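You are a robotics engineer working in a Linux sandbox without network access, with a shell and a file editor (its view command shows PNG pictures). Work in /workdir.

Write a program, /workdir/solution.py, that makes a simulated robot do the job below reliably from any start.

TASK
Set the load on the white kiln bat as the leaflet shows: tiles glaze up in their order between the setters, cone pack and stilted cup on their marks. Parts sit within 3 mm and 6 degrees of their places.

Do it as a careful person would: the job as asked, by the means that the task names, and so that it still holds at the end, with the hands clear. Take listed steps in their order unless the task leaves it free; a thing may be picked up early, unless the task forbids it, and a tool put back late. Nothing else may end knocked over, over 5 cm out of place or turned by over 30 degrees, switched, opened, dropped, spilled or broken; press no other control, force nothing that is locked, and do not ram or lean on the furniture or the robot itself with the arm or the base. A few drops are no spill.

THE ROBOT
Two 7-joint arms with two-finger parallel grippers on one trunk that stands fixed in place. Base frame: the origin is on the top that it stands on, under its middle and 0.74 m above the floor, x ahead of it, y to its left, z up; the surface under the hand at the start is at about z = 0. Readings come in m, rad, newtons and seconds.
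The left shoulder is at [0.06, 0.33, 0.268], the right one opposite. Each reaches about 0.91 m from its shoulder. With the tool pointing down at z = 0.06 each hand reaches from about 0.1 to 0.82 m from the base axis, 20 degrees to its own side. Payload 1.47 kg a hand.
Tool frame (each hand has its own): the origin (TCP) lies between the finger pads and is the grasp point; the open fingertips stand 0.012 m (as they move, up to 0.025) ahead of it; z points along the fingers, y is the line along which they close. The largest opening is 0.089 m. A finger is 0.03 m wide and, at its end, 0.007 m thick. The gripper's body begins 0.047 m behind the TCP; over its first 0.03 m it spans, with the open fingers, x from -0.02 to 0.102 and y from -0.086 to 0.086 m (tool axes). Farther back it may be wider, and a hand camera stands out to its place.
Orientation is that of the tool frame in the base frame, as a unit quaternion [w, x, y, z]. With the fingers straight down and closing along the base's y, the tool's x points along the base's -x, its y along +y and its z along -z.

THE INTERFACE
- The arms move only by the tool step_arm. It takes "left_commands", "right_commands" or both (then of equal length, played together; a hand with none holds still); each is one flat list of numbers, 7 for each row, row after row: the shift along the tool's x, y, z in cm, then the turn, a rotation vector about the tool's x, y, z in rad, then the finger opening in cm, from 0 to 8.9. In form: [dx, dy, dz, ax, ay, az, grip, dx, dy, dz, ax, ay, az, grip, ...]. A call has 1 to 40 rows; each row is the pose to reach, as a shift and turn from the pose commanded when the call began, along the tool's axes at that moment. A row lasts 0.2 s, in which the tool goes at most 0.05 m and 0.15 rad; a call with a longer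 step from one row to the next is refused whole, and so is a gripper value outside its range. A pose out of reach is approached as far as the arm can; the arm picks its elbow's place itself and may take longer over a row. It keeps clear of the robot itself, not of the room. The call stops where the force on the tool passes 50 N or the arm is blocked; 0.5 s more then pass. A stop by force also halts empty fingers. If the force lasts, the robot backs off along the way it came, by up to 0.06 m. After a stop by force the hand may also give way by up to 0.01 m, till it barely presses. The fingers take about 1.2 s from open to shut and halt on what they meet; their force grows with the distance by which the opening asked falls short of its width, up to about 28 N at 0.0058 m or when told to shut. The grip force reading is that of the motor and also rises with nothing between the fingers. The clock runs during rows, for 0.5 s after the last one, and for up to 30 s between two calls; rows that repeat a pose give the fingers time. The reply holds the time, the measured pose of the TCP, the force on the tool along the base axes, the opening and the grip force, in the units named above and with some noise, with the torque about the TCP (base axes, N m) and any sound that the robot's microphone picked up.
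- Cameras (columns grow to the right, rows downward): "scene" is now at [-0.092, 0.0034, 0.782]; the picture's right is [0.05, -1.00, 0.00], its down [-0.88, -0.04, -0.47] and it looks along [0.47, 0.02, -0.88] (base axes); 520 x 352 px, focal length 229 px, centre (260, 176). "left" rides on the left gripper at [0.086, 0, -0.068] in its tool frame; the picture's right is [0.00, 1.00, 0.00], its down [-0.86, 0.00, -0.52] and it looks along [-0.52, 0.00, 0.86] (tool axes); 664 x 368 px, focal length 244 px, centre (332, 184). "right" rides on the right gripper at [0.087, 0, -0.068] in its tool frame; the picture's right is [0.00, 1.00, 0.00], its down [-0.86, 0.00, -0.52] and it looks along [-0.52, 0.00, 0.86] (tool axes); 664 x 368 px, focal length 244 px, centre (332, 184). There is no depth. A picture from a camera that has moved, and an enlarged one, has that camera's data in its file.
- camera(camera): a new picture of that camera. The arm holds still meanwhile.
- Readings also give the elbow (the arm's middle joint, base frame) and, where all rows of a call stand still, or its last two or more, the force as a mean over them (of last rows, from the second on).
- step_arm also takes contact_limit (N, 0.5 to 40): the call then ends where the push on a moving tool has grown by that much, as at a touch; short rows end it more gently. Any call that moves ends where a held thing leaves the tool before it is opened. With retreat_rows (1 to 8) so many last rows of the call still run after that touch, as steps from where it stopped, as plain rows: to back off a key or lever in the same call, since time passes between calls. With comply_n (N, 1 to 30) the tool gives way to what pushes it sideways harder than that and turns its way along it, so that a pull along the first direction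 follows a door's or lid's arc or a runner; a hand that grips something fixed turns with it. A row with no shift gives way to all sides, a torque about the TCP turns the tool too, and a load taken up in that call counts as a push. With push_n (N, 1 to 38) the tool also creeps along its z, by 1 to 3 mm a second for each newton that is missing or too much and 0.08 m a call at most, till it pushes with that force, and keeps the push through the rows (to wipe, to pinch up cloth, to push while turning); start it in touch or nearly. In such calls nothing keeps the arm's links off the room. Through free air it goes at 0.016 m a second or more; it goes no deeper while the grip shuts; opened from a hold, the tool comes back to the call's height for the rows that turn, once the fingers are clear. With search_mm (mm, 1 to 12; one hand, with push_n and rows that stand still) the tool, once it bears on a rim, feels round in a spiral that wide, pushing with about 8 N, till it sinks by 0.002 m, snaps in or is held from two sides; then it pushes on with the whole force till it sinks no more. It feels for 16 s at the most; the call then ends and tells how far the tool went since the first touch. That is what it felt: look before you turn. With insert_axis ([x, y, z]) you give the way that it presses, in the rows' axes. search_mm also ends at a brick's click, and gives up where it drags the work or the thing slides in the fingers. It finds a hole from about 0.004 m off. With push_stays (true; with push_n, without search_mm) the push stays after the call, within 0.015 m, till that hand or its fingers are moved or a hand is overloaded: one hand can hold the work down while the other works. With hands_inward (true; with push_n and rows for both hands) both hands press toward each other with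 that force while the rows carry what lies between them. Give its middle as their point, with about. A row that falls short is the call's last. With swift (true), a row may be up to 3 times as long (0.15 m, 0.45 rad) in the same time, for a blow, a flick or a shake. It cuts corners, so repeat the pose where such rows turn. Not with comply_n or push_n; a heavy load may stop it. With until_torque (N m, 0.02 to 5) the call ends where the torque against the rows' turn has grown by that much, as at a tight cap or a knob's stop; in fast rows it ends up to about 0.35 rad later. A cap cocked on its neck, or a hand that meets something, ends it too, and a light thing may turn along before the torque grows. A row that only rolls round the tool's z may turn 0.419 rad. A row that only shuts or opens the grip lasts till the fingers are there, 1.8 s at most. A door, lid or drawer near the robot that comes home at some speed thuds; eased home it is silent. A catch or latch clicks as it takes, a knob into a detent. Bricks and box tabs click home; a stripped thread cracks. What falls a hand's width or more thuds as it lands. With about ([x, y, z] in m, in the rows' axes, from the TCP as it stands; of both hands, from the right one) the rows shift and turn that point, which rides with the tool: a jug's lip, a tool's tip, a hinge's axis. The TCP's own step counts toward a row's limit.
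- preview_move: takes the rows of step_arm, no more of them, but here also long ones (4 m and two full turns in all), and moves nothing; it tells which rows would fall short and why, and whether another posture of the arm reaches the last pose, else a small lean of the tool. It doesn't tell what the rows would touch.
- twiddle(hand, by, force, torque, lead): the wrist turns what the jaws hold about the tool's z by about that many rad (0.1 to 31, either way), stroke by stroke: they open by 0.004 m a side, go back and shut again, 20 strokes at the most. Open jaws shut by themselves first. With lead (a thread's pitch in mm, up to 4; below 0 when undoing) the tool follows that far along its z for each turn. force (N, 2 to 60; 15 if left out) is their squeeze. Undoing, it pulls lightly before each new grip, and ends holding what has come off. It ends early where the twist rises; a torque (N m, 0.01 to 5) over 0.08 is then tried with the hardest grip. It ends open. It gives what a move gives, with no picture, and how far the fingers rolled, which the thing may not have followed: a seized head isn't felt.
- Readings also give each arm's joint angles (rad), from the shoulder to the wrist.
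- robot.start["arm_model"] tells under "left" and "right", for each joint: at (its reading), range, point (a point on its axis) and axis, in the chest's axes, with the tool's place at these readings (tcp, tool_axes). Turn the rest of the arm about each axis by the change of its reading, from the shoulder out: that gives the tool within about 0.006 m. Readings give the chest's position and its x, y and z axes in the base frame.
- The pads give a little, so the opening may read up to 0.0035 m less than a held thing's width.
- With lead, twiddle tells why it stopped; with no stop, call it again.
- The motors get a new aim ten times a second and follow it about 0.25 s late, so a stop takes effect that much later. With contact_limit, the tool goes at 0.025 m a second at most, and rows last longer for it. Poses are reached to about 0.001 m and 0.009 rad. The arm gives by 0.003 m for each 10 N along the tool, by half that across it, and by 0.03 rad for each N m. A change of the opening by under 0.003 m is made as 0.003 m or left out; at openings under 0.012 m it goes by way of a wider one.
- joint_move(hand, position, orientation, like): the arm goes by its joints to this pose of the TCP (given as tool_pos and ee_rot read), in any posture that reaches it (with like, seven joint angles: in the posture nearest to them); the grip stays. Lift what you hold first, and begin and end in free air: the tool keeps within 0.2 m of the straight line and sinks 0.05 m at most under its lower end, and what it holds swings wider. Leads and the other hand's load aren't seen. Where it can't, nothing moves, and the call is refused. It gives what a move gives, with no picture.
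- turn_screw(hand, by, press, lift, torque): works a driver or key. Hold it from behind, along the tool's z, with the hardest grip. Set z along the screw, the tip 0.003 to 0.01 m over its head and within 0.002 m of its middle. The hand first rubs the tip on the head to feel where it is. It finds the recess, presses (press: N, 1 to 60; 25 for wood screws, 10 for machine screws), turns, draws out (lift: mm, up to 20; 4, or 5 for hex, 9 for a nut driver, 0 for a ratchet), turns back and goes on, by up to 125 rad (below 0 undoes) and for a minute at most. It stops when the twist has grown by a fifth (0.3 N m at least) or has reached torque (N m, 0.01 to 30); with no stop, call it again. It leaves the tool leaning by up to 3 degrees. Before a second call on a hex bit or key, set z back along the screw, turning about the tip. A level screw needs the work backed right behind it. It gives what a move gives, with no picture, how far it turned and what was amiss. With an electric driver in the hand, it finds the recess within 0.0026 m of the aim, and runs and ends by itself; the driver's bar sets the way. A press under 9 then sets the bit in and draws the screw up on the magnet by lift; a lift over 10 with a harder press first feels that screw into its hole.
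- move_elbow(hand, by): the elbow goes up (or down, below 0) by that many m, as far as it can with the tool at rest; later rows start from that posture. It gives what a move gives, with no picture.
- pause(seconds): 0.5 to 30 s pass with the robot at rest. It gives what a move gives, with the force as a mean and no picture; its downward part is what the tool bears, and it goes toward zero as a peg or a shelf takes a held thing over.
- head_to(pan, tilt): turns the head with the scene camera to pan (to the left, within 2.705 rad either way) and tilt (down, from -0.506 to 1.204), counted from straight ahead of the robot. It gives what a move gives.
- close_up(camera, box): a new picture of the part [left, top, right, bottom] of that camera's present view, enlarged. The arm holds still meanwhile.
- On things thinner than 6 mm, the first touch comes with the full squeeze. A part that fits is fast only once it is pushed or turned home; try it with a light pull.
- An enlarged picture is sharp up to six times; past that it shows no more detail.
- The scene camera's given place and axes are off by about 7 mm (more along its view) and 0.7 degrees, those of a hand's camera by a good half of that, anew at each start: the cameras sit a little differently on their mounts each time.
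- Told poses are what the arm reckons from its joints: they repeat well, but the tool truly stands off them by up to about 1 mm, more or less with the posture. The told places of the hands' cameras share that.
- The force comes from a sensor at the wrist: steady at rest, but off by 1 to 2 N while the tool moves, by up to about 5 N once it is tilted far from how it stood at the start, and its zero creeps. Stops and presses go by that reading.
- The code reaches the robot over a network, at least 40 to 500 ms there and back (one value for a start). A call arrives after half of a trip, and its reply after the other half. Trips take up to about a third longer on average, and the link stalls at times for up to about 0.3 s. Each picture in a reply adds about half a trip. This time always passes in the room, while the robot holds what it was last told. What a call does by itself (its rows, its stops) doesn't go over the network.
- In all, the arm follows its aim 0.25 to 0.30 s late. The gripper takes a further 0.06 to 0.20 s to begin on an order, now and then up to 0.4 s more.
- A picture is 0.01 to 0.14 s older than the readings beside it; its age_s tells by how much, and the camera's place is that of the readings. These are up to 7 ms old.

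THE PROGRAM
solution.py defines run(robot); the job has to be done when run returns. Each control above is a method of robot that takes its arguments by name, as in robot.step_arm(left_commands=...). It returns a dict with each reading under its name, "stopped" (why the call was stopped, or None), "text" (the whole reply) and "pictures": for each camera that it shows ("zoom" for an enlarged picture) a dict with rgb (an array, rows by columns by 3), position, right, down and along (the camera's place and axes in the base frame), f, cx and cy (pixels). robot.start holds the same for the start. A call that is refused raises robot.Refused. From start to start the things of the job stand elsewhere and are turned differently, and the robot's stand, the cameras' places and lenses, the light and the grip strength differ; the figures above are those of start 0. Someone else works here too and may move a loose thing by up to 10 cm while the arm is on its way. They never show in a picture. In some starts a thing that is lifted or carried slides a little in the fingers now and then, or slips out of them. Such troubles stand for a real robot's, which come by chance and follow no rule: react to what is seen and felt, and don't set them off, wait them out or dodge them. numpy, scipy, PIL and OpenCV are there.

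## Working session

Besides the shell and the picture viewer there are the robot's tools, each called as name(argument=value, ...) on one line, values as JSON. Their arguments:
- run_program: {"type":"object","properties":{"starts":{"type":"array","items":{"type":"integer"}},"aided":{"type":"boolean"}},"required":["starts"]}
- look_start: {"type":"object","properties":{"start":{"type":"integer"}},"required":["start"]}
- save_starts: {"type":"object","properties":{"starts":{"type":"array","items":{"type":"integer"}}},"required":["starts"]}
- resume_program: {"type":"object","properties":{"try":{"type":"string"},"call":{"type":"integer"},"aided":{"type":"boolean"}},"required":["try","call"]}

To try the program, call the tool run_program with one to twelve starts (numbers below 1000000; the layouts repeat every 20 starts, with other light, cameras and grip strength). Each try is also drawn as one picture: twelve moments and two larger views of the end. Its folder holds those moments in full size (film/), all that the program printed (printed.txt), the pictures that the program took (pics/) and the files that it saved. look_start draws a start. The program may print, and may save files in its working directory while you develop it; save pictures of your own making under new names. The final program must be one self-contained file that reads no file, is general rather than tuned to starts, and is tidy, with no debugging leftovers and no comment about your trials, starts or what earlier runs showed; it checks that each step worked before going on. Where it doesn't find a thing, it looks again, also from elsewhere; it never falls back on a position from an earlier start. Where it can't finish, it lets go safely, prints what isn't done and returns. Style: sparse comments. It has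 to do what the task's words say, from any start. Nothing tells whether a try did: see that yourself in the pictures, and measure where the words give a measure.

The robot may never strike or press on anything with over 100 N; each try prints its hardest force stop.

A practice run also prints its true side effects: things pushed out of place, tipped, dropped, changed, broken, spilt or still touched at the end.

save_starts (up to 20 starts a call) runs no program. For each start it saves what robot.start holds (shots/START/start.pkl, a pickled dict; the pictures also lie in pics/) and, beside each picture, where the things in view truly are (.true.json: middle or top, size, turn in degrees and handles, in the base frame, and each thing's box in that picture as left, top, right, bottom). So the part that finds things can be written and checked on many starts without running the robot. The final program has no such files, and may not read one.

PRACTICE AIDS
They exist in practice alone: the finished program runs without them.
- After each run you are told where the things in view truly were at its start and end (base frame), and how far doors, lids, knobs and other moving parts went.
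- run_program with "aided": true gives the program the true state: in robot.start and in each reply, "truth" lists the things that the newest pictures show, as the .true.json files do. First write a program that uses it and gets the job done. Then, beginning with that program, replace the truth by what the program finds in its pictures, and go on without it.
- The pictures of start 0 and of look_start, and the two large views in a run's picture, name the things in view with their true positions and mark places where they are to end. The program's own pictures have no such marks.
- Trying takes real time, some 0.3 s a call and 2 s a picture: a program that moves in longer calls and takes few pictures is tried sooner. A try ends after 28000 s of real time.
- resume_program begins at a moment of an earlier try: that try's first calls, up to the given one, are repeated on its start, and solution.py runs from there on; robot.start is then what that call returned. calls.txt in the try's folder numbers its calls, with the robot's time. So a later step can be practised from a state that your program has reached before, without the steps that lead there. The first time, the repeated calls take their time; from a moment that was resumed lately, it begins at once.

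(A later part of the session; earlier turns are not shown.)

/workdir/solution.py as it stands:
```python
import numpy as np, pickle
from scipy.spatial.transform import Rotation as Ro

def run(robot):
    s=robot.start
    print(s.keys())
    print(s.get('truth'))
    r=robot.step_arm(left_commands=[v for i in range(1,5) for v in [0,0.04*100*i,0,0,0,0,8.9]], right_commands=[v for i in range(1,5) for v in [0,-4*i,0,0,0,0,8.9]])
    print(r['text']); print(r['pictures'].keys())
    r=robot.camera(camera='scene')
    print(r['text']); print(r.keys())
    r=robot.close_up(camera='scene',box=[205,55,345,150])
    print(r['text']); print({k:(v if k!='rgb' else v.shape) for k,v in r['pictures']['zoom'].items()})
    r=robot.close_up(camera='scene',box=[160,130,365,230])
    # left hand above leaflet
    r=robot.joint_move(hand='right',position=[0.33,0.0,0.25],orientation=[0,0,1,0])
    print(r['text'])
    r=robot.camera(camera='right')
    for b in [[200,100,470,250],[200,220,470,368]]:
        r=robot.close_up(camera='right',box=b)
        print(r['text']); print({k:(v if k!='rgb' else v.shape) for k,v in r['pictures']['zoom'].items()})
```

run_program(starts=[0], aided=true)

```text
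start 0: the program ran to its end; ended at 7 s after 8 calls; force stops 0; side effects: none; picture: runs/003_start0/film.png
truly, at the start (base frame, m): test kiln bat middle [0.257, 0.033, 0.022], turned -92.0 degrees; blue unfired tile middle [0.393, -0.091, 0.026], turned -92.0 degrees; tile setter middle [0.248, 0.274, 0.035], turned -88.0 degrees; yellow unfired tile middle [0.395, -0.011, 0.026], turned -92.0 degrees; tile setter middle [0.389, 0.292, 0.035], turned -177.0 degrees; green unfired tile middle [0.4, 0.149, 0.026], turned -92.0 degrees; tile setter middle [0.234, -0.206, 0.035], turned -87.0 degrees; pink unfired tile middle [0.398, 0.069, 0.026], turned -92.0 degrees; witness cone pack middle [0.401, -0.176, 0.041], turned -92.0 degrees; three point stilt middle [0.332, -0.174, 0.02], turned -92.0 degrees; teal unfired cup middle [0.375, -0.26, 0.036], turned -92.0 degrees; kiln load ware board middle [0.309, 0.032, 0.01], turned -92.0 degrees; kiln load leaflet middle [0.581, 0.011, 0.133], turned -89.0 degrees; teal t-shirt middle [0.268, -0.465, 0.035], its own corners (two of the hem, then the upper outer ends) [[0.188, -0.459, 0.002], [0.267, -0.439, 0.001], [0.286, -0.563, 0.001], [0.208, -0.392, 0.003]], the middle of its top edge [0.361, -0.517, 0.002], 18% lying open
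truly, at the end (base frame, m): test kiln bat middle [0.257, 0.033, 0.022], turned -92.0 degrees; blue unfired tile middle [0.393, -0.091, 0.026], turned -92.0 degrees; tile setter middle [0.248, 0.274, 0.035], turned -88.0 degrees; yellow unfired tile middle [0.395, -0.011, 0.026], turned -92.0 degrees; tile setter middle [0.389, 0.292, 0.035], turned -177.0 degrees; green unfired tile middle [0.4, 0.149, 0.026], turned -92.0 degrees; tile setter middle [0.234, -0.206, 0.035], turned -87.0 degrees; pink unfired tile middle [0.398, 0.069, 0.026], turned -92.0 degrees; witness cone pack middle [0.401, -0.176, 0.041], turned -92.0 degrees; three point stilt middle [0.332, -0.174, 0.02], turned -92.0 degrees; teal unfired cup middle [0.375, -0.26, 0.036], turned -92.0 degrees; kiln load ware board middle [0.309, 0.032, 0.01], turned -92.0 degrees; kiln load leaflet middle [0.581, 0.011, 0.133], turned -89.0 degrees; blue towel middle [0.327, 0.491, 0.019], its own corners [[0.384, 0.573, 0.001], [0.434, 0.426, 0.002], [0.338, 0.416, 0.029], [0.213, 0.531, 0.001]], 25% lying open
 0.0]
left_finger_gap: 0.0888
left_grasp_force: 0.2
left_joint angles: [0.913, -0.782, -0.559, 2.21, -0.38, 1.627, -2.667]
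left_elbow: [-0.0253, 0.4851, 0.507]
right_tool_pos: [0.35, -0.3352, 0.3255]
right_ee_rot: [0.0, 0.0, 1.0, 0.001]
right_force: [-0.2, 0.2, -0.1]
right_wrist_torque: [-0.03, -0.02, 0.0]
right_finger_gap: 0.0888
right_grasp_force: 0.2
right_joint angles: [0.888, -0.841, -0.583, 2.304, -0.422, 1.587, -2.674]
right_elbow: [-0.0371, -0.495, 0.4961]
left joints allow a turn about the tool's z of: [1.396, -6.283]
right joints allow a turn about the tool's z of: [6.283, -1.396]
chest position: [0.0001, -0.0, 0.268]
chest axes: [[1.0, 0.0, 0.0], [0.0, 1.0, 0.0], [0.0, 0.0, 1.0]]
head pan, tilt: [0.049, 1.084]
dict_keys([])
taken
dict_keys(['stopped', 'text', 'taken', 'truth', 'pictures'])
3.71 times; it has an f, cx and cy of its own
{'position': array([-0.092 ,  0.0034,  0.782 ]), 'right': array([ 0.0491, -0.9988,  0.    ]), 'down': array([-0.8823, -0.0434, -0.4687]), 'along': array([ 0.4681,  0.023 , -0.8834]), 'f': 848.7, 'cx': 204.4, 'cy': 448.3, 'age_s': 0.118, 'rgb': (352, 520, 3)}
time_s: 5.5
left_tool_pos: [0.3565, 0.3214, 0.3518]
left_ee_rot: [0.0, 0.0, 1.0, 0.0]
left_force: [0.3, 0.1, 0.0]
left_wrist_torque: [-0.01, 0.04, -0.01]
left_finger_gap: 0.0888
left_grasp_force: 0.0
left_joint angles: [0.915, -0.78, -0.557, 2.21, -0.38, 1.627, -2.667]
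left_elbow: [-0.0248, 0.485, 0.5079]
right_tool_pos: [0.3299, 0.0003, 0.2496]
right_ee_rot: [0.002, -0.002, 1.0, -0.002]
right_force: [-0.1, 0.0, -0.1]
right_wrist_torque: [0.01, -0.01, 0.0]
right_finger_gap: 0.0888
right_grasp_force: 0.1
right_joint angles: [1.023, -0.159, -0.127, 2.149, -0.028, 1.15, -2.238]
right_elbow: [0.0681, -0.329, 0.5659]
chest position: [0.0001, 0.0001, 0.268]
chest axes: [[1.0, 0.0001, 0.0], [-0.0001, 1.0, 0.0], [0.0, 0.0, 1.0]]
head pan, tilt: [0.049, 1.084]
2.45 times; it has an f, cx and cy of its own
{'position': array([ 2.433e-01, -1.000e-04,  3.155e-01]), 'right': array([-0.0013,  1.    , -0.0023]), 'down': array([0.8538, 0.0023, 0.5206]), 'along': array([ 0.5206, -0.0013, -0.8538]), 'f': 599.2, 'cx': 324.6, 'cy': 206.1, 'age_s': 0.097, 'rgb': (368, 664, 3)}
2.46 times; it has an f, cx and cy of its own
{'position': array([ 2.433e-01, -1.000e-04,  3.155e-01]), 'right': array([-0.0012,  1.    , -0.0023]), 'down': array([0.8537, 0.0022, 0.5207]), 'along': array([ 0.5207, -0.0013, -0.8537]), 'f': 600.6, 'cx': 324.6, 'cy': -84.5, 'age_s': 0.11, 'rgb': (368, 664, 3)}
```

```bash
cd /workdir; ls -R runs/003_start0; cat runs/003_start0/calls.txt; head -c 1500 runs/003_start0/printed.txt
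```

```text
runs/003_start0:
calls.txt
film
film.png
pics
printed.txt
solution.py

runs/003_start0/film:
00_0s.png
01_0s.png
02_0s.png
03_2s.png
04_2s.png
05_2s.png
06_2s.png
07_2s.png
08_2s.png
09_7s.png
10_7s.png
11_7s.png

runs/003_start0/pics:
000_left.json
000_left.png
000_right.json
000_right.png
000_scene.json
000_scene.png
002_scene.json
002_scene.png
003_zoom.json
003_zoom.png
004_zoom.json
004_zoom.png
006_right.json
006_right.png
007_zoom.json
007_zoom.png
008_zoom.json
008_zoom.png
1 1.7 s step_arm
2 2.1 s camera
3 2.8 s close_up
4 3.3 s close_up
5 5.5 s joint_move
6 5.8 s camera
7 6.4 s close_up
8 6.9 s close_up
dict_keys(['stopped', 'text', 'time_s', 'left_tool_pos', 'left_ee_rot', 'left_force', 'left_wrist_torque', 'left_finger_gap', 'left_grasp_force', 'left_joint angles', 'left_elbow', 'right_tool_pos', 'right_ee_rot', 'right_force', 'right_wrist_torque', 'right_finger_gap', 'right_grasp_force', 'right_joint angles', 'right_elbow', 'chest position', 'chest axes', 'head pan, tilt', 'truth', 'pictures', 'arm_model'])
[{'name': 'test kiln bat', 'centre': [0.257, 0.033, 0.022], 'size': [0.25, 0.136, 0.019], 'yaw': -92.0, 'tilt': 0, 'foot_top_z': [0.012, 0.031]}, {'name': 'blue unfired tile', 'centre': [0.393, -0.091, 0.026], 'size': [0.05, 0.05, 0.012], 'yaw': -92.0, 'tilt': 0, 'foot_top_z': [0.02, 0.032]}, {'name': 'tile setter', 'centre': [0.248, 0.274, 0.035], 'size': [0.109, 0.091, 0.045], 'yaw': -88.0, 'tilt': 0, 'foot_top_z': [0.012, 0.057]}, {'name': 'yellow unfired tile', 'centre': [0.395, -0.011, 0.026], 'size': [0.05, 0.05, 0.012], 'yaw': -92.0, 'tilt': 0, 'foot_top_z': [0.02, 0.032]}, {'name': 'tile setter', 'centre': [0.389, 0.292, 0.035], 'size': [0.109, 0.091, 0.045], 'yaw': -177.0, 'tilt': 0, 'foot_top_z': [0.012, 0.057]}, {'name': 'green unfired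 tile', 'centre': [0.4, 0.149, 0.026], 'size': [0.05, 0.05, 0.012], 'yaw': -92.0, 'tilt': 0, 'foot_top_z': [0.02, 0.032]}, {'name': 'tile setter', 'centre': [0.234, -0.206, 0.035], 'size': [0.109, 0.091, 0.045], 'yaw': -87.0, 'tilt': 0, 'foot_top_z': [0.012, 0.057]}, {'name': 'pink unfired tile', 'centre': [0.398, 0.069, 0.026]
```

View /workdir/runs/003_start0/film.png

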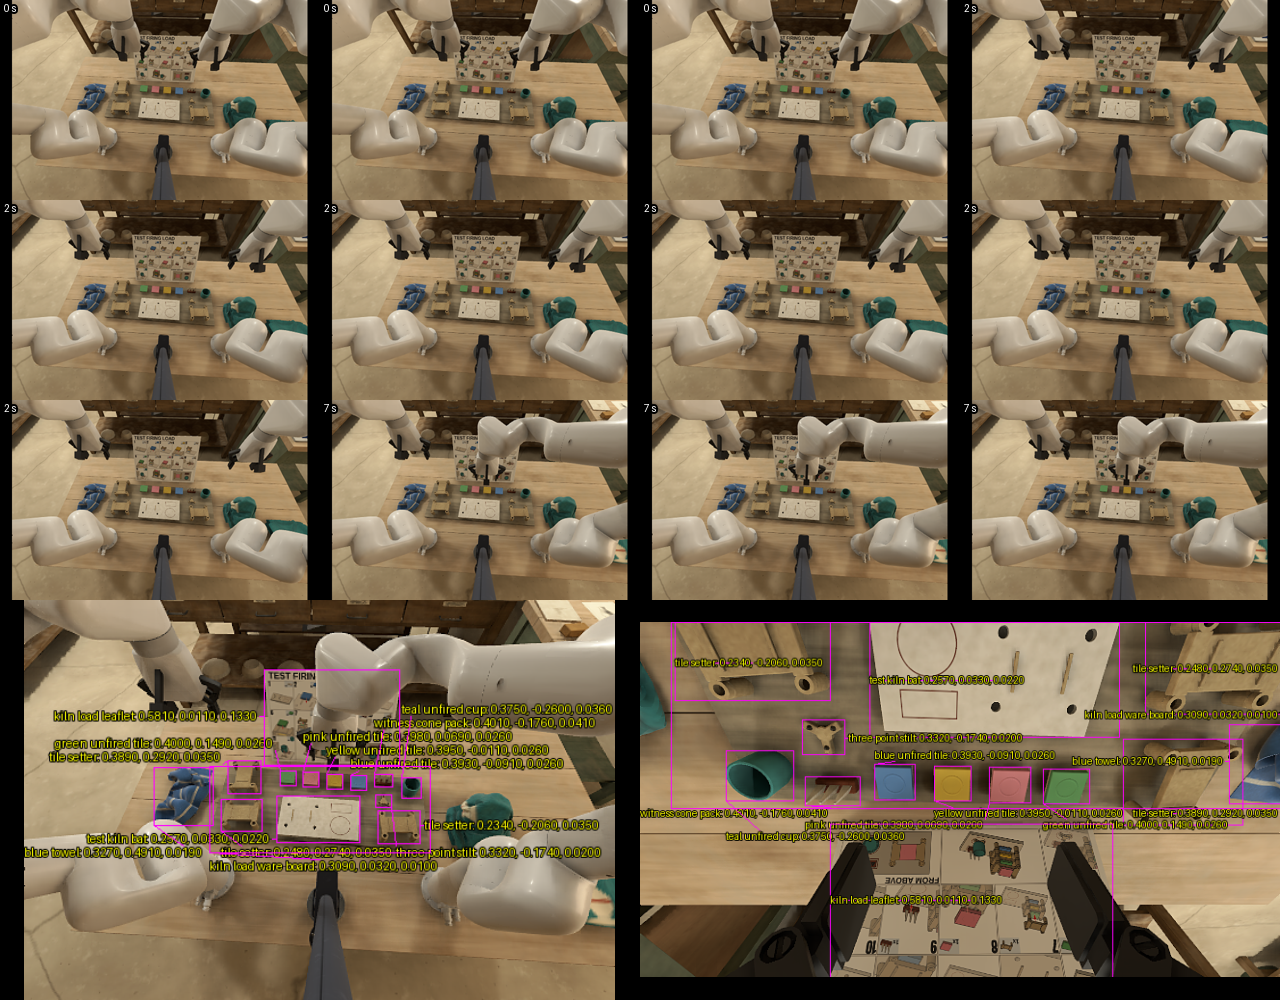

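```bash
cd /workdir; python3 -c "
from PIL import Image
W=Image.new('RGB',(1040*2,704*2))
for i,n in enumerate(['003','004','007','008']):
    im=Image.open(f'runs/003_start0/pics/{n}_zoom.png'); im=im.resize((1040,int(im.height*1040/im.width)),Image.LANCZOS)
    W.paste(im,((i%2)*1040,(i//2)*704))
W.save('pics/z.png')
"
```

```text
(no output)
```

View /workdir/pics/z.png

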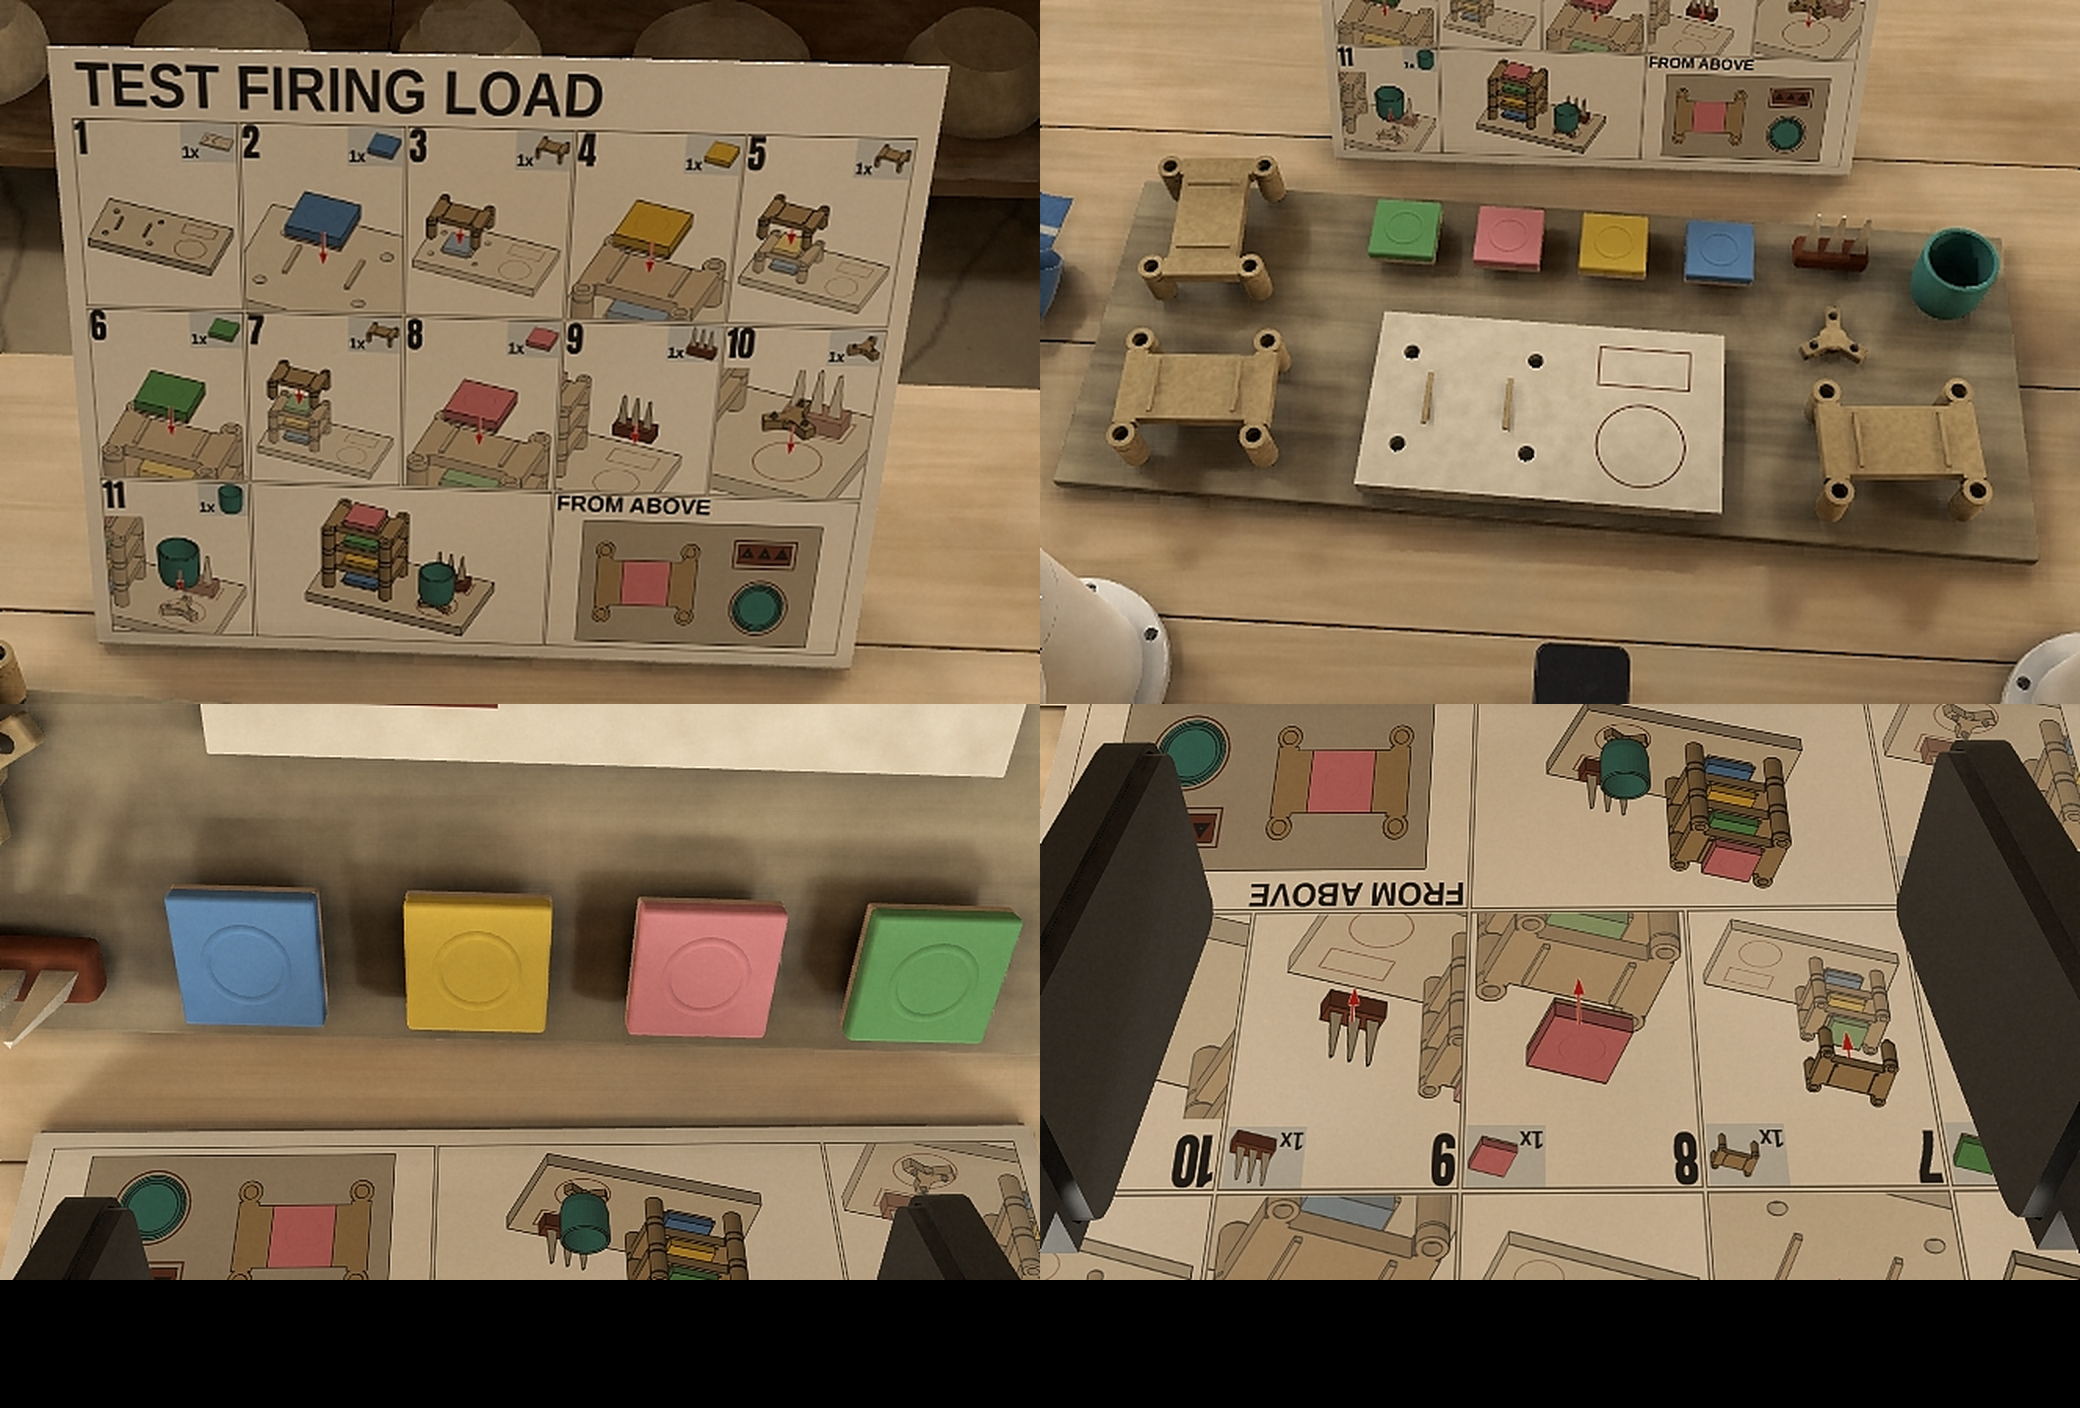

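```bash
cd /workdir; mkdir -p dev; cat > dev/lib0.py <<'E'
import numpy as np, pickle
from scipy.spatial.transform import Rotation as Ro, Slerp

def quat2R(q): return Ro.from_quat([q[1],q[2],q[3],q[0]]).as_matrix()
def R2quat(R):
    q=Ro.from_matrix(R).as_quat(); return [float(q[3]),float(q[0]),float(q[1]),float(q[2])]
DOWN=np.diag([-1.,1.,-1.])
def Rz(a): return Ro.from_rotvec([0,0,a]).as_matrix()
def down(yaw=0,pitch=0): return Rz(yaw)@Ro.from_rotvec([0,-pitch,0]).as_matrix()@DOWN
LOG=[]
class Bot:
    def __init__(s,robot):
        s.r=robot; s.last=robot.start
        s.cmd={h:s.pose(h) for h in('left','right')}
        s.grip={h:s.last[h+'_finger_gap'] for h in('left','right')}
    def pose(s,h): return np.array(s.last[h+'_tool_pos']),quat2R(s.last[h+'_ee_rot'])
    def move(s,h,p,R,grip=None,v=0.04,w=0.12,hold=1,**kw):
        p0,R0=s.pose(h)
        if grip is not None: s.grip[h]=grip
        d=R0.T@(np.array(p)-p0); a=Ro.from_matrix(R0.T@R).as_rotvec()
        n=int(max(1,np.ceil(np.linalg.norm(d)/v),np.ceil(np.linalg.norm(a)/w)))
        rows=[]
        for i in list(range(1,n+1))+[n]*hold:
            rows+=list(d*100*i/n)+list(a*i/n)+[min(8.9,s.grip[h]*100)]
        s.last=s.r.step_arm(**{h+'_commands':[float(x) for x in rows]},**kw)
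        q,Q=s.pose(h)
        print('move',h,np.round(p,4),'err',np.round((q-p)*1000,1),np.round(Ro.from_matrix(Q@R.T).as_rotvec(),3),s.last['stopped'],s.last[h+'_force'],s.last[h+'_finger_gap'],s.last[h+'_grasp_force'],s.last[h+'_joint angles'])
        return s.last
    def shot(s,h,tag,pt=None,half=None,box=None):
        if pt is None and box is None:
            r=s.r.camera(camera=h); p=r['pictures'][h]
        else:
            if box is None:
                q,Q=s.pose(h)
                c=q+Q@[0.086,0,-0.068]; al=Q@[-.517,0,.856]; dn=Q@[-.856,0,-.517]; rt=Q@[0,1,0]
                d=np.array(pt)-c; z=d@al; u=332+244*d@rt/z; v=184+244*d@dn/z; hh=half*244/z; hw=hh*664/368
                box=[max(0,u-hw),max(0,v-hh),min(664,u+hw),min(368,v+hh)]
            r=s.r.close_up(camera=h,box=[int(round(b)) for b in box]); p=r['pictures']['zoom']
        LOG.append(dict(tag=tag,hand=h,pic=p,truth=r.get('truth'),read={k:v for k,v in s.last.items() if k not in('pictures','truth','arm_model')}))
        return p
    def aim(s,h,pt,dist,yaw,pitch):
        R=down(yaw,pitch); al=R@[-.517,0,.856]
        c=np.array(pt)-dist*al
        return s.move(h,c-R@[0.086,0,-0.068],R)
def save(): pickle.dump(LOG,open('log.pkl','wb'))
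E
cat dev/lib0.py > solution.py; cat >> solution.py <<'E'
def run(robot):
    b=Bot(robot)
    b.move('left',[0.3,0.35,0.33],down())
    b.move('right',[0.3,-0.3,0.33],down())
    for bx in [[210,60,280,107],[265,60,335,107],[212,95,282,147],[265,95,335,147]]:
        b.shot('scene','leaf',box=bx)
    # straight-down views
    S=[0.234,-0.206,0.045]
    for pt,d,yaw,pitch,half,tag in [
        (S,0.2,0,-0.54,0.07,'set top'),
        (S,0.2,0,0.0,0.07,'set 0'),
        (S,0.22,1.0,0.5,0.07,'set 1'),
        (S,0.22,1.62,0.6,0.07,'set 2'),
        ([0.332,-0.174,0.02],0.2,0,0.0,0.035,'stilt 0'),
        ([0.332,-0.174,0.02],0.2,0,-0.54,0.035,'stilt top'),
        ([0.332,-0.174,0.02],0.22,1.2,0.4,0.035,'stilt 1'),
        ([0.401,-0.176,0.04],0.2,0,-0.54,0.04,'cone top'),
        ([0.401,-0.176,0.04],0.22,0,0.4,0.04,'cone 0'),
        ([0.401,-0.176,0.04],0.22,1.3,0.3,0.04,'cone 1'),
        ([0.375,-0.26,0.04],0.22,1.3,0.5,0.04,'cup 1'),
        ([0.375,-0.26,0.04],0.2,0,-0.54,0.04,'cup top'),
        ([0.393,-0.091,0.026],0.22,0,0.5,0.04,'tile 0'),
        ([0.393,-0.091,0.026],0.2,0,-0.54,0.04,'tile top'),
        ([0.257,0.033,0.03],0.22,0,-0.54,0.08,'bat top'),
        ([0.257,0.09,0.03],0.2,0,0.0,0.06,'bat 0'),
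        ([0.257,0.09,0.03],0.22,1.2,0.5,0.06,'bat 1'),
        ]:
        b.aim('right',pt,d,yaw,pitch)
        b.shot('right',tag,pt=pt,half=half)
    save()
E
```

```text
(no output)
```

run_program(starts=[0], aided=true)

```text
start 0: the program ran to its end; ended at 59 s after 40 calls; force stops 0; side effects: none; picture: runs/004_start0/film.png
truly, at the start (base frame, m): test kiln bat middle [0.257, 0.033, 0.022], turned -92.0 degrees; blue unfired tile middle [0.393, -0.091, 0.026], turned -92.0 degrees; tile setter middle [0.248, 0.274, 0.035], turned -88.0 degrees; yellow unfired tile middle [0.395, -0.011, 0.026], turned -92.0 degrees; tile setter middle [0.389, 0.292, 0.035], turned -177.0 degrees; green unfired tile middle [0.4, 0.149, 0.026], turned -92.0 degrees; tile setter middle [0.234, -0.206, 0.035], turned -87.0 degrees; pink unfired tile middle [0.398, 0.069, 0.026], turned -92.0 degrees; witness cone pack middle [0.401, -0.176, 0.041], turned -92.0 degrees; three point stilt middle [0.332, -0.174, 0.02], turned -92.0 degrees; teal unfired cup middle [0.375, -0.26, 0.036], turned -92.0 degrees; kiln load ware board middle [0.309, 0.032, 0.01], turned -92.0 degrees; kiln load leaflet middle [0.581, 0.011, 0.133], turned -89.0 degrees; teal t-shirt middle [0.268, -0.465, 0.035], its own corners (two of the hem, then the upper outer ends) [[0.188, -0.459, 0.002], [0.267, -0.439, 0.001], [0.286, -0.563, 0.001], [0.208, -0.392, 0.003]], the middle of its top edge [0.361, -0.517, 0.002], 18% lying open
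truly, at the end (base frame, m): test kiln bat middle [0.257, 0.033, 0.022], turned -92.0 degrees; blue unfired tile middle [0.393, -0.091, 0.026], turned -92.0 degrees; tile setter middle [0.248, 0.274, 0.035], turned -88.0 degrees; yellow unfired tile middle [0.395, -0.011, 0.026], turned -92.0 degrees; tile setter middle [0.389, 0.292, 0.035], turned -177.0 degrees; green unfired tile middle [0.4, 0.149, 0.026], turned -92.0 degrees; tile setter middle [0.234, -0.206, 0.035], turned -87.0 degrees; pink unfired tile middle [0.398, 0.069, 0.026], turned -92.0 degrees; witness cone pack middle [0.401, -0.176, 0.041], turned -92.0 degrees; three point stilt middle [0.332, -0.174, 0.02], turned -92.0 degrees; teal unfired cup middle [0.375, -0.26, 0.036], turned -92.0 degrees; kiln load ware board middle [0.309, 0.032, 0.01], turned -92.0 degrees; blue towel middle [0.327, 0.491, 0.019], its own corners [[0.384, 0.573, 0.001], [0.434, 0.426, 0.002], [0.338, 0.416, 0.029], [0.213, 0.531, 0.001]], 25% lying open; kiln load leaflet middle [0.581, 0.011, 0.133], turned -89.0 degrees
.215]
move right [ 0.1897 -0.275   0.1373] err [19.3 49.   7. ] [-0.171  0.323 -0.69 ] None [0.1, 0.2, 0.1] 0.0888 0.0 [0.927, -1.489, -0.401, 3.163, -0.445, 1.318, -2.487]
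move right [ 0.2385 -0.2967  0.1286] err [-29.4  70.8  15.8] [-0.363  0.331 -1.29 ] None [0.0, 0.1, 0.1] 0.0888 0.0 [0.929, -1.487, -0.4, 3.161, -0.445, 1.318, -2.487]
move right [ 0.3146 -0.174   0.1232] err [ 0.4 -0.6  0. ] [-0.006  0.002  0.   ] None [0.0, 0.2, -0.1] 0.0888 0.1 [1.124, -0.508, -0.602, 2.768, -0.382, 0.846, -2.299]
move right [ 0.3701 -0.174   0.1175] err [-0.6  0.5  0. ] [ 0.005 -0.002  0.005] None [-0.3, 0.0, -0.5] 0.0888 0.1 [1.244, 0.258, -0.932, 2.173, 0.354, 1.368, -3.046]
move right [ 0.3058 -0.2415  0.12  ] err [5.6 8.1 0.7] [-0.055  0.087 -0.12 ] None [-0.2, 0.1, 0.0] 0.0888 0.1 [-1.735, 2.058, 1.864, 2.897, -1.377, 1.796, -3.063]
move right [ 0.4391 -0.176   0.1375] err [-0.2  0.3  0. ] [-0.006 -0.006  0.002] None [-0.2, -0.1, -0.4] 0.0888 0.1 [-0.799, 1.339, 1.658, 1.817, -0.853, 1.864, -2.033]
move right [ 0.3286 -0.176   0.14  ] err [ 0.3 -0.7 -0.3] [-0.002  0.006 -0.   ] None [0.1, 0.2, 0.3] 0.0888 0.1 [-1.36, 1.363, 2.086, 2.88, -1.419, 1.497, -1.557]
move right [ 0.3844 -0.2358  0.1467] err [-8.  10.9  0.4] [ 0.01  -0.013 -0.185] None [-0.1, 0.0, 0.1] 0.0888 0.1 [-1.417, 2.059, 1.997, 2.691, -1.459, 1.878, -3.063]
move right [ 0.3531 -0.339   0.1323] err [ 22.4 112.9  15.7] [-0.18   0.056 -0.187] None [-0.2, 0.0, 0.1] 0.0888 0.0 [-1.419, 2.056, 2.002, 2.693, -1.454, 1.88, -3.06]
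move right [ 0.4131 -0.26    0.1375] err [ 0.5  0.  -0.5] [-0.004  0.007 -0.001] None [-0.4, 0.1, -0.5] 0.0888 0.0 [-1.045, 1.447, 1.751, 1.965, -0.911, 1.988, -2.068]
move right [ 0.311  -0.091   0.1183] err [-0.8  0.1  0.4] [ 0.003 -0.005  0.005] None [0.1, 0.1, 0.4] 0.0888 0.0 [-0.883, 1.239, 1.932, 2.789, -1.593, 1.564, -1.173]
move right [ 0.4311 -0.091   0.1235] err [-0.2 -0.2 -0.3] [ 0.008  0.005 -0.   ] None [-0.5, 0.1, -0.4] 0.0888 0.1 [-0.585, 1.438, 1.663, 1.73, -0.908, 1.834, -1.899]
move right [0.2951 0.033  0.1475] err [ 0.4  0.  -1.1] [-0.008  0.     0.   ] None [-0.2, -0.1, -0.3] 0.0888 0.1 [-0.356, 1.428, 1.703, 1.909, -0.848, 1.642, -1.529]
move right [0.2396 0.09   0.1332] err [0.5 0.3 1. ] [ 0.002 -0.004 -0.002] None [0.0, 0.0, -0.2] 0.0888 0.0 [-0.176, 1.175, 1.698, 2.133, -1.173, 1.464, -1.178]
move right [0.2273 0.0135 0.1223] err [-0.4  0.1 -0.5] [-0.     0.006 -0.002] None [-0.2, 0.2, 0.0] 0.0888 0.1 [-0.798, 1.415, 1.772, 2.789, -1.709, 1.157, -2.246]
```

```bash
cd /workdir; cat > dev/mont.py <<'E'
import pickle,sys,numpy as np
from PIL import Image,ImageDraw
def mont(L,out,cols=3,w=664,h=368):
    rows=(len(L)+cols-1)//cols
    W=Image.new('RGB',(w*cols,h*rows))
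    for i,(tag,a) in enumerate(L):
        im=Image.fromarray(np.asarray(a).astype('uint8')); s=min(w/im.width,h/im.height)
        im=im.resize((int(im.width*s),int(im.height*s)),Image.LANCZOS)
        ImageDraw.Draw(im).text((3,3),tag,fill=(255,255,0))
        W.paste(im,((i%cols)*w,(i//cols)*h))
    W.save(out)
if __name__=='__main__':
    L=pickle.load(open(sys.argv[1],'rb'))
    a,b=int(sys.argv[2]),int(sys.argv[3]); cols=int(sys.argv[4]) if len(sys.argv)>4 else 3
    w=1992//cols
    mont([(f"{i} {l['tag']}",l['pic']['rgb']) for i,l in enumerate(L)][a:b],'pics/m.png',cols,w,int(w*368/664) if len(sys.argv)<6 else int(sys.argv[5]))
E
ls runs/004_start0; python3 dev/mont.py runs/004_start0/log.pkl 0 4 2 680; cp pics/m.png pics/m1.png; python3 dev/mont.py runs/004_start0/log.pkl 4 21 3; head -8 runs/004_start0/printed.txt
```

```text
calls.txt
film
film.png
log.pkl
pics
printed.txt
solution.py
move left [0.3  0.35 0.33] err [-0.6  0.   0.1] [0. 0. 0.] None [0.2, -0.1, -0.2] 0.0888 0.2 [0.84, -1.023, -0.503, 2.381, -0.428, 1.709, -2.644]
move right [ 0.3  -0.3   0.33] err [-0.6 -0.3 -0.4] [ 0.002 -0.002  0.   ] None [-0.1, 0.1, 0.0] 0.0888 0.1 [0.901, -0.962, -0.443, 2.391, -0.361, 1.656, -2.538]
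move right [ 0.2721 -0.206   0.1425] err [ 0.3 -0.2  0.7] [-0.007  0.003 -0.002] None [-0.2, -0.1, -0.3] 0.0888 0.2 [1.183, -0.302, -0.801, 2.522, 0.012, 1.33, -2.684]
move right [ 0.2166 -0.206   0.1482] err [ 0.  -0.2 -0.9] [ 0.002 -0.002  0.004] None [0.0, 0.0, 0.0] 0.0888 0.0 [0.977, -1.049, -0.332, 3.007, -0.311, 1.176, -2.215]
move right [ 0.1897 -0.275   0.1373] err [19.3 49.   7. ] [-0.171  0.323 -0.69 ] None [0.1, 0.2, 0.1] 0.0888 0.0 [0.927, -1.489, -0.401, 3.163, -0.445, 1.318, -2.487]
move right [ 0.2385 -0.2967  0.1286] err [-29.4  70.8  15.8] [-0.363  0.331 -1.29 ] None [0.0, 0.1, 0.1] 0.0888 0.0 [0.929, -1.487, -0.4, 3.161, -0.445, 1.318, -2.487]
move right [ 0.3146 -0.174   0.1232] err [ 0.4 -0.6  0. ] [-0.006  0.002  0.   ] None [0.0, 0.2, -0.1] 0.0888 0.1 [1.124, -0.508, -0.602, 2.768, -0.382, 0.846, -2.299]
move right [ 0.3701 -0.174   0.1175] err [-0.6  0.5  0. ] [ 0.005 -0.002  0.005] None [-0.3, 0.0, -0.5] 0.0888 0.1 [1.244, 0.258, -0.932, 2.173, 0.354, 1.368, -3.046]
```

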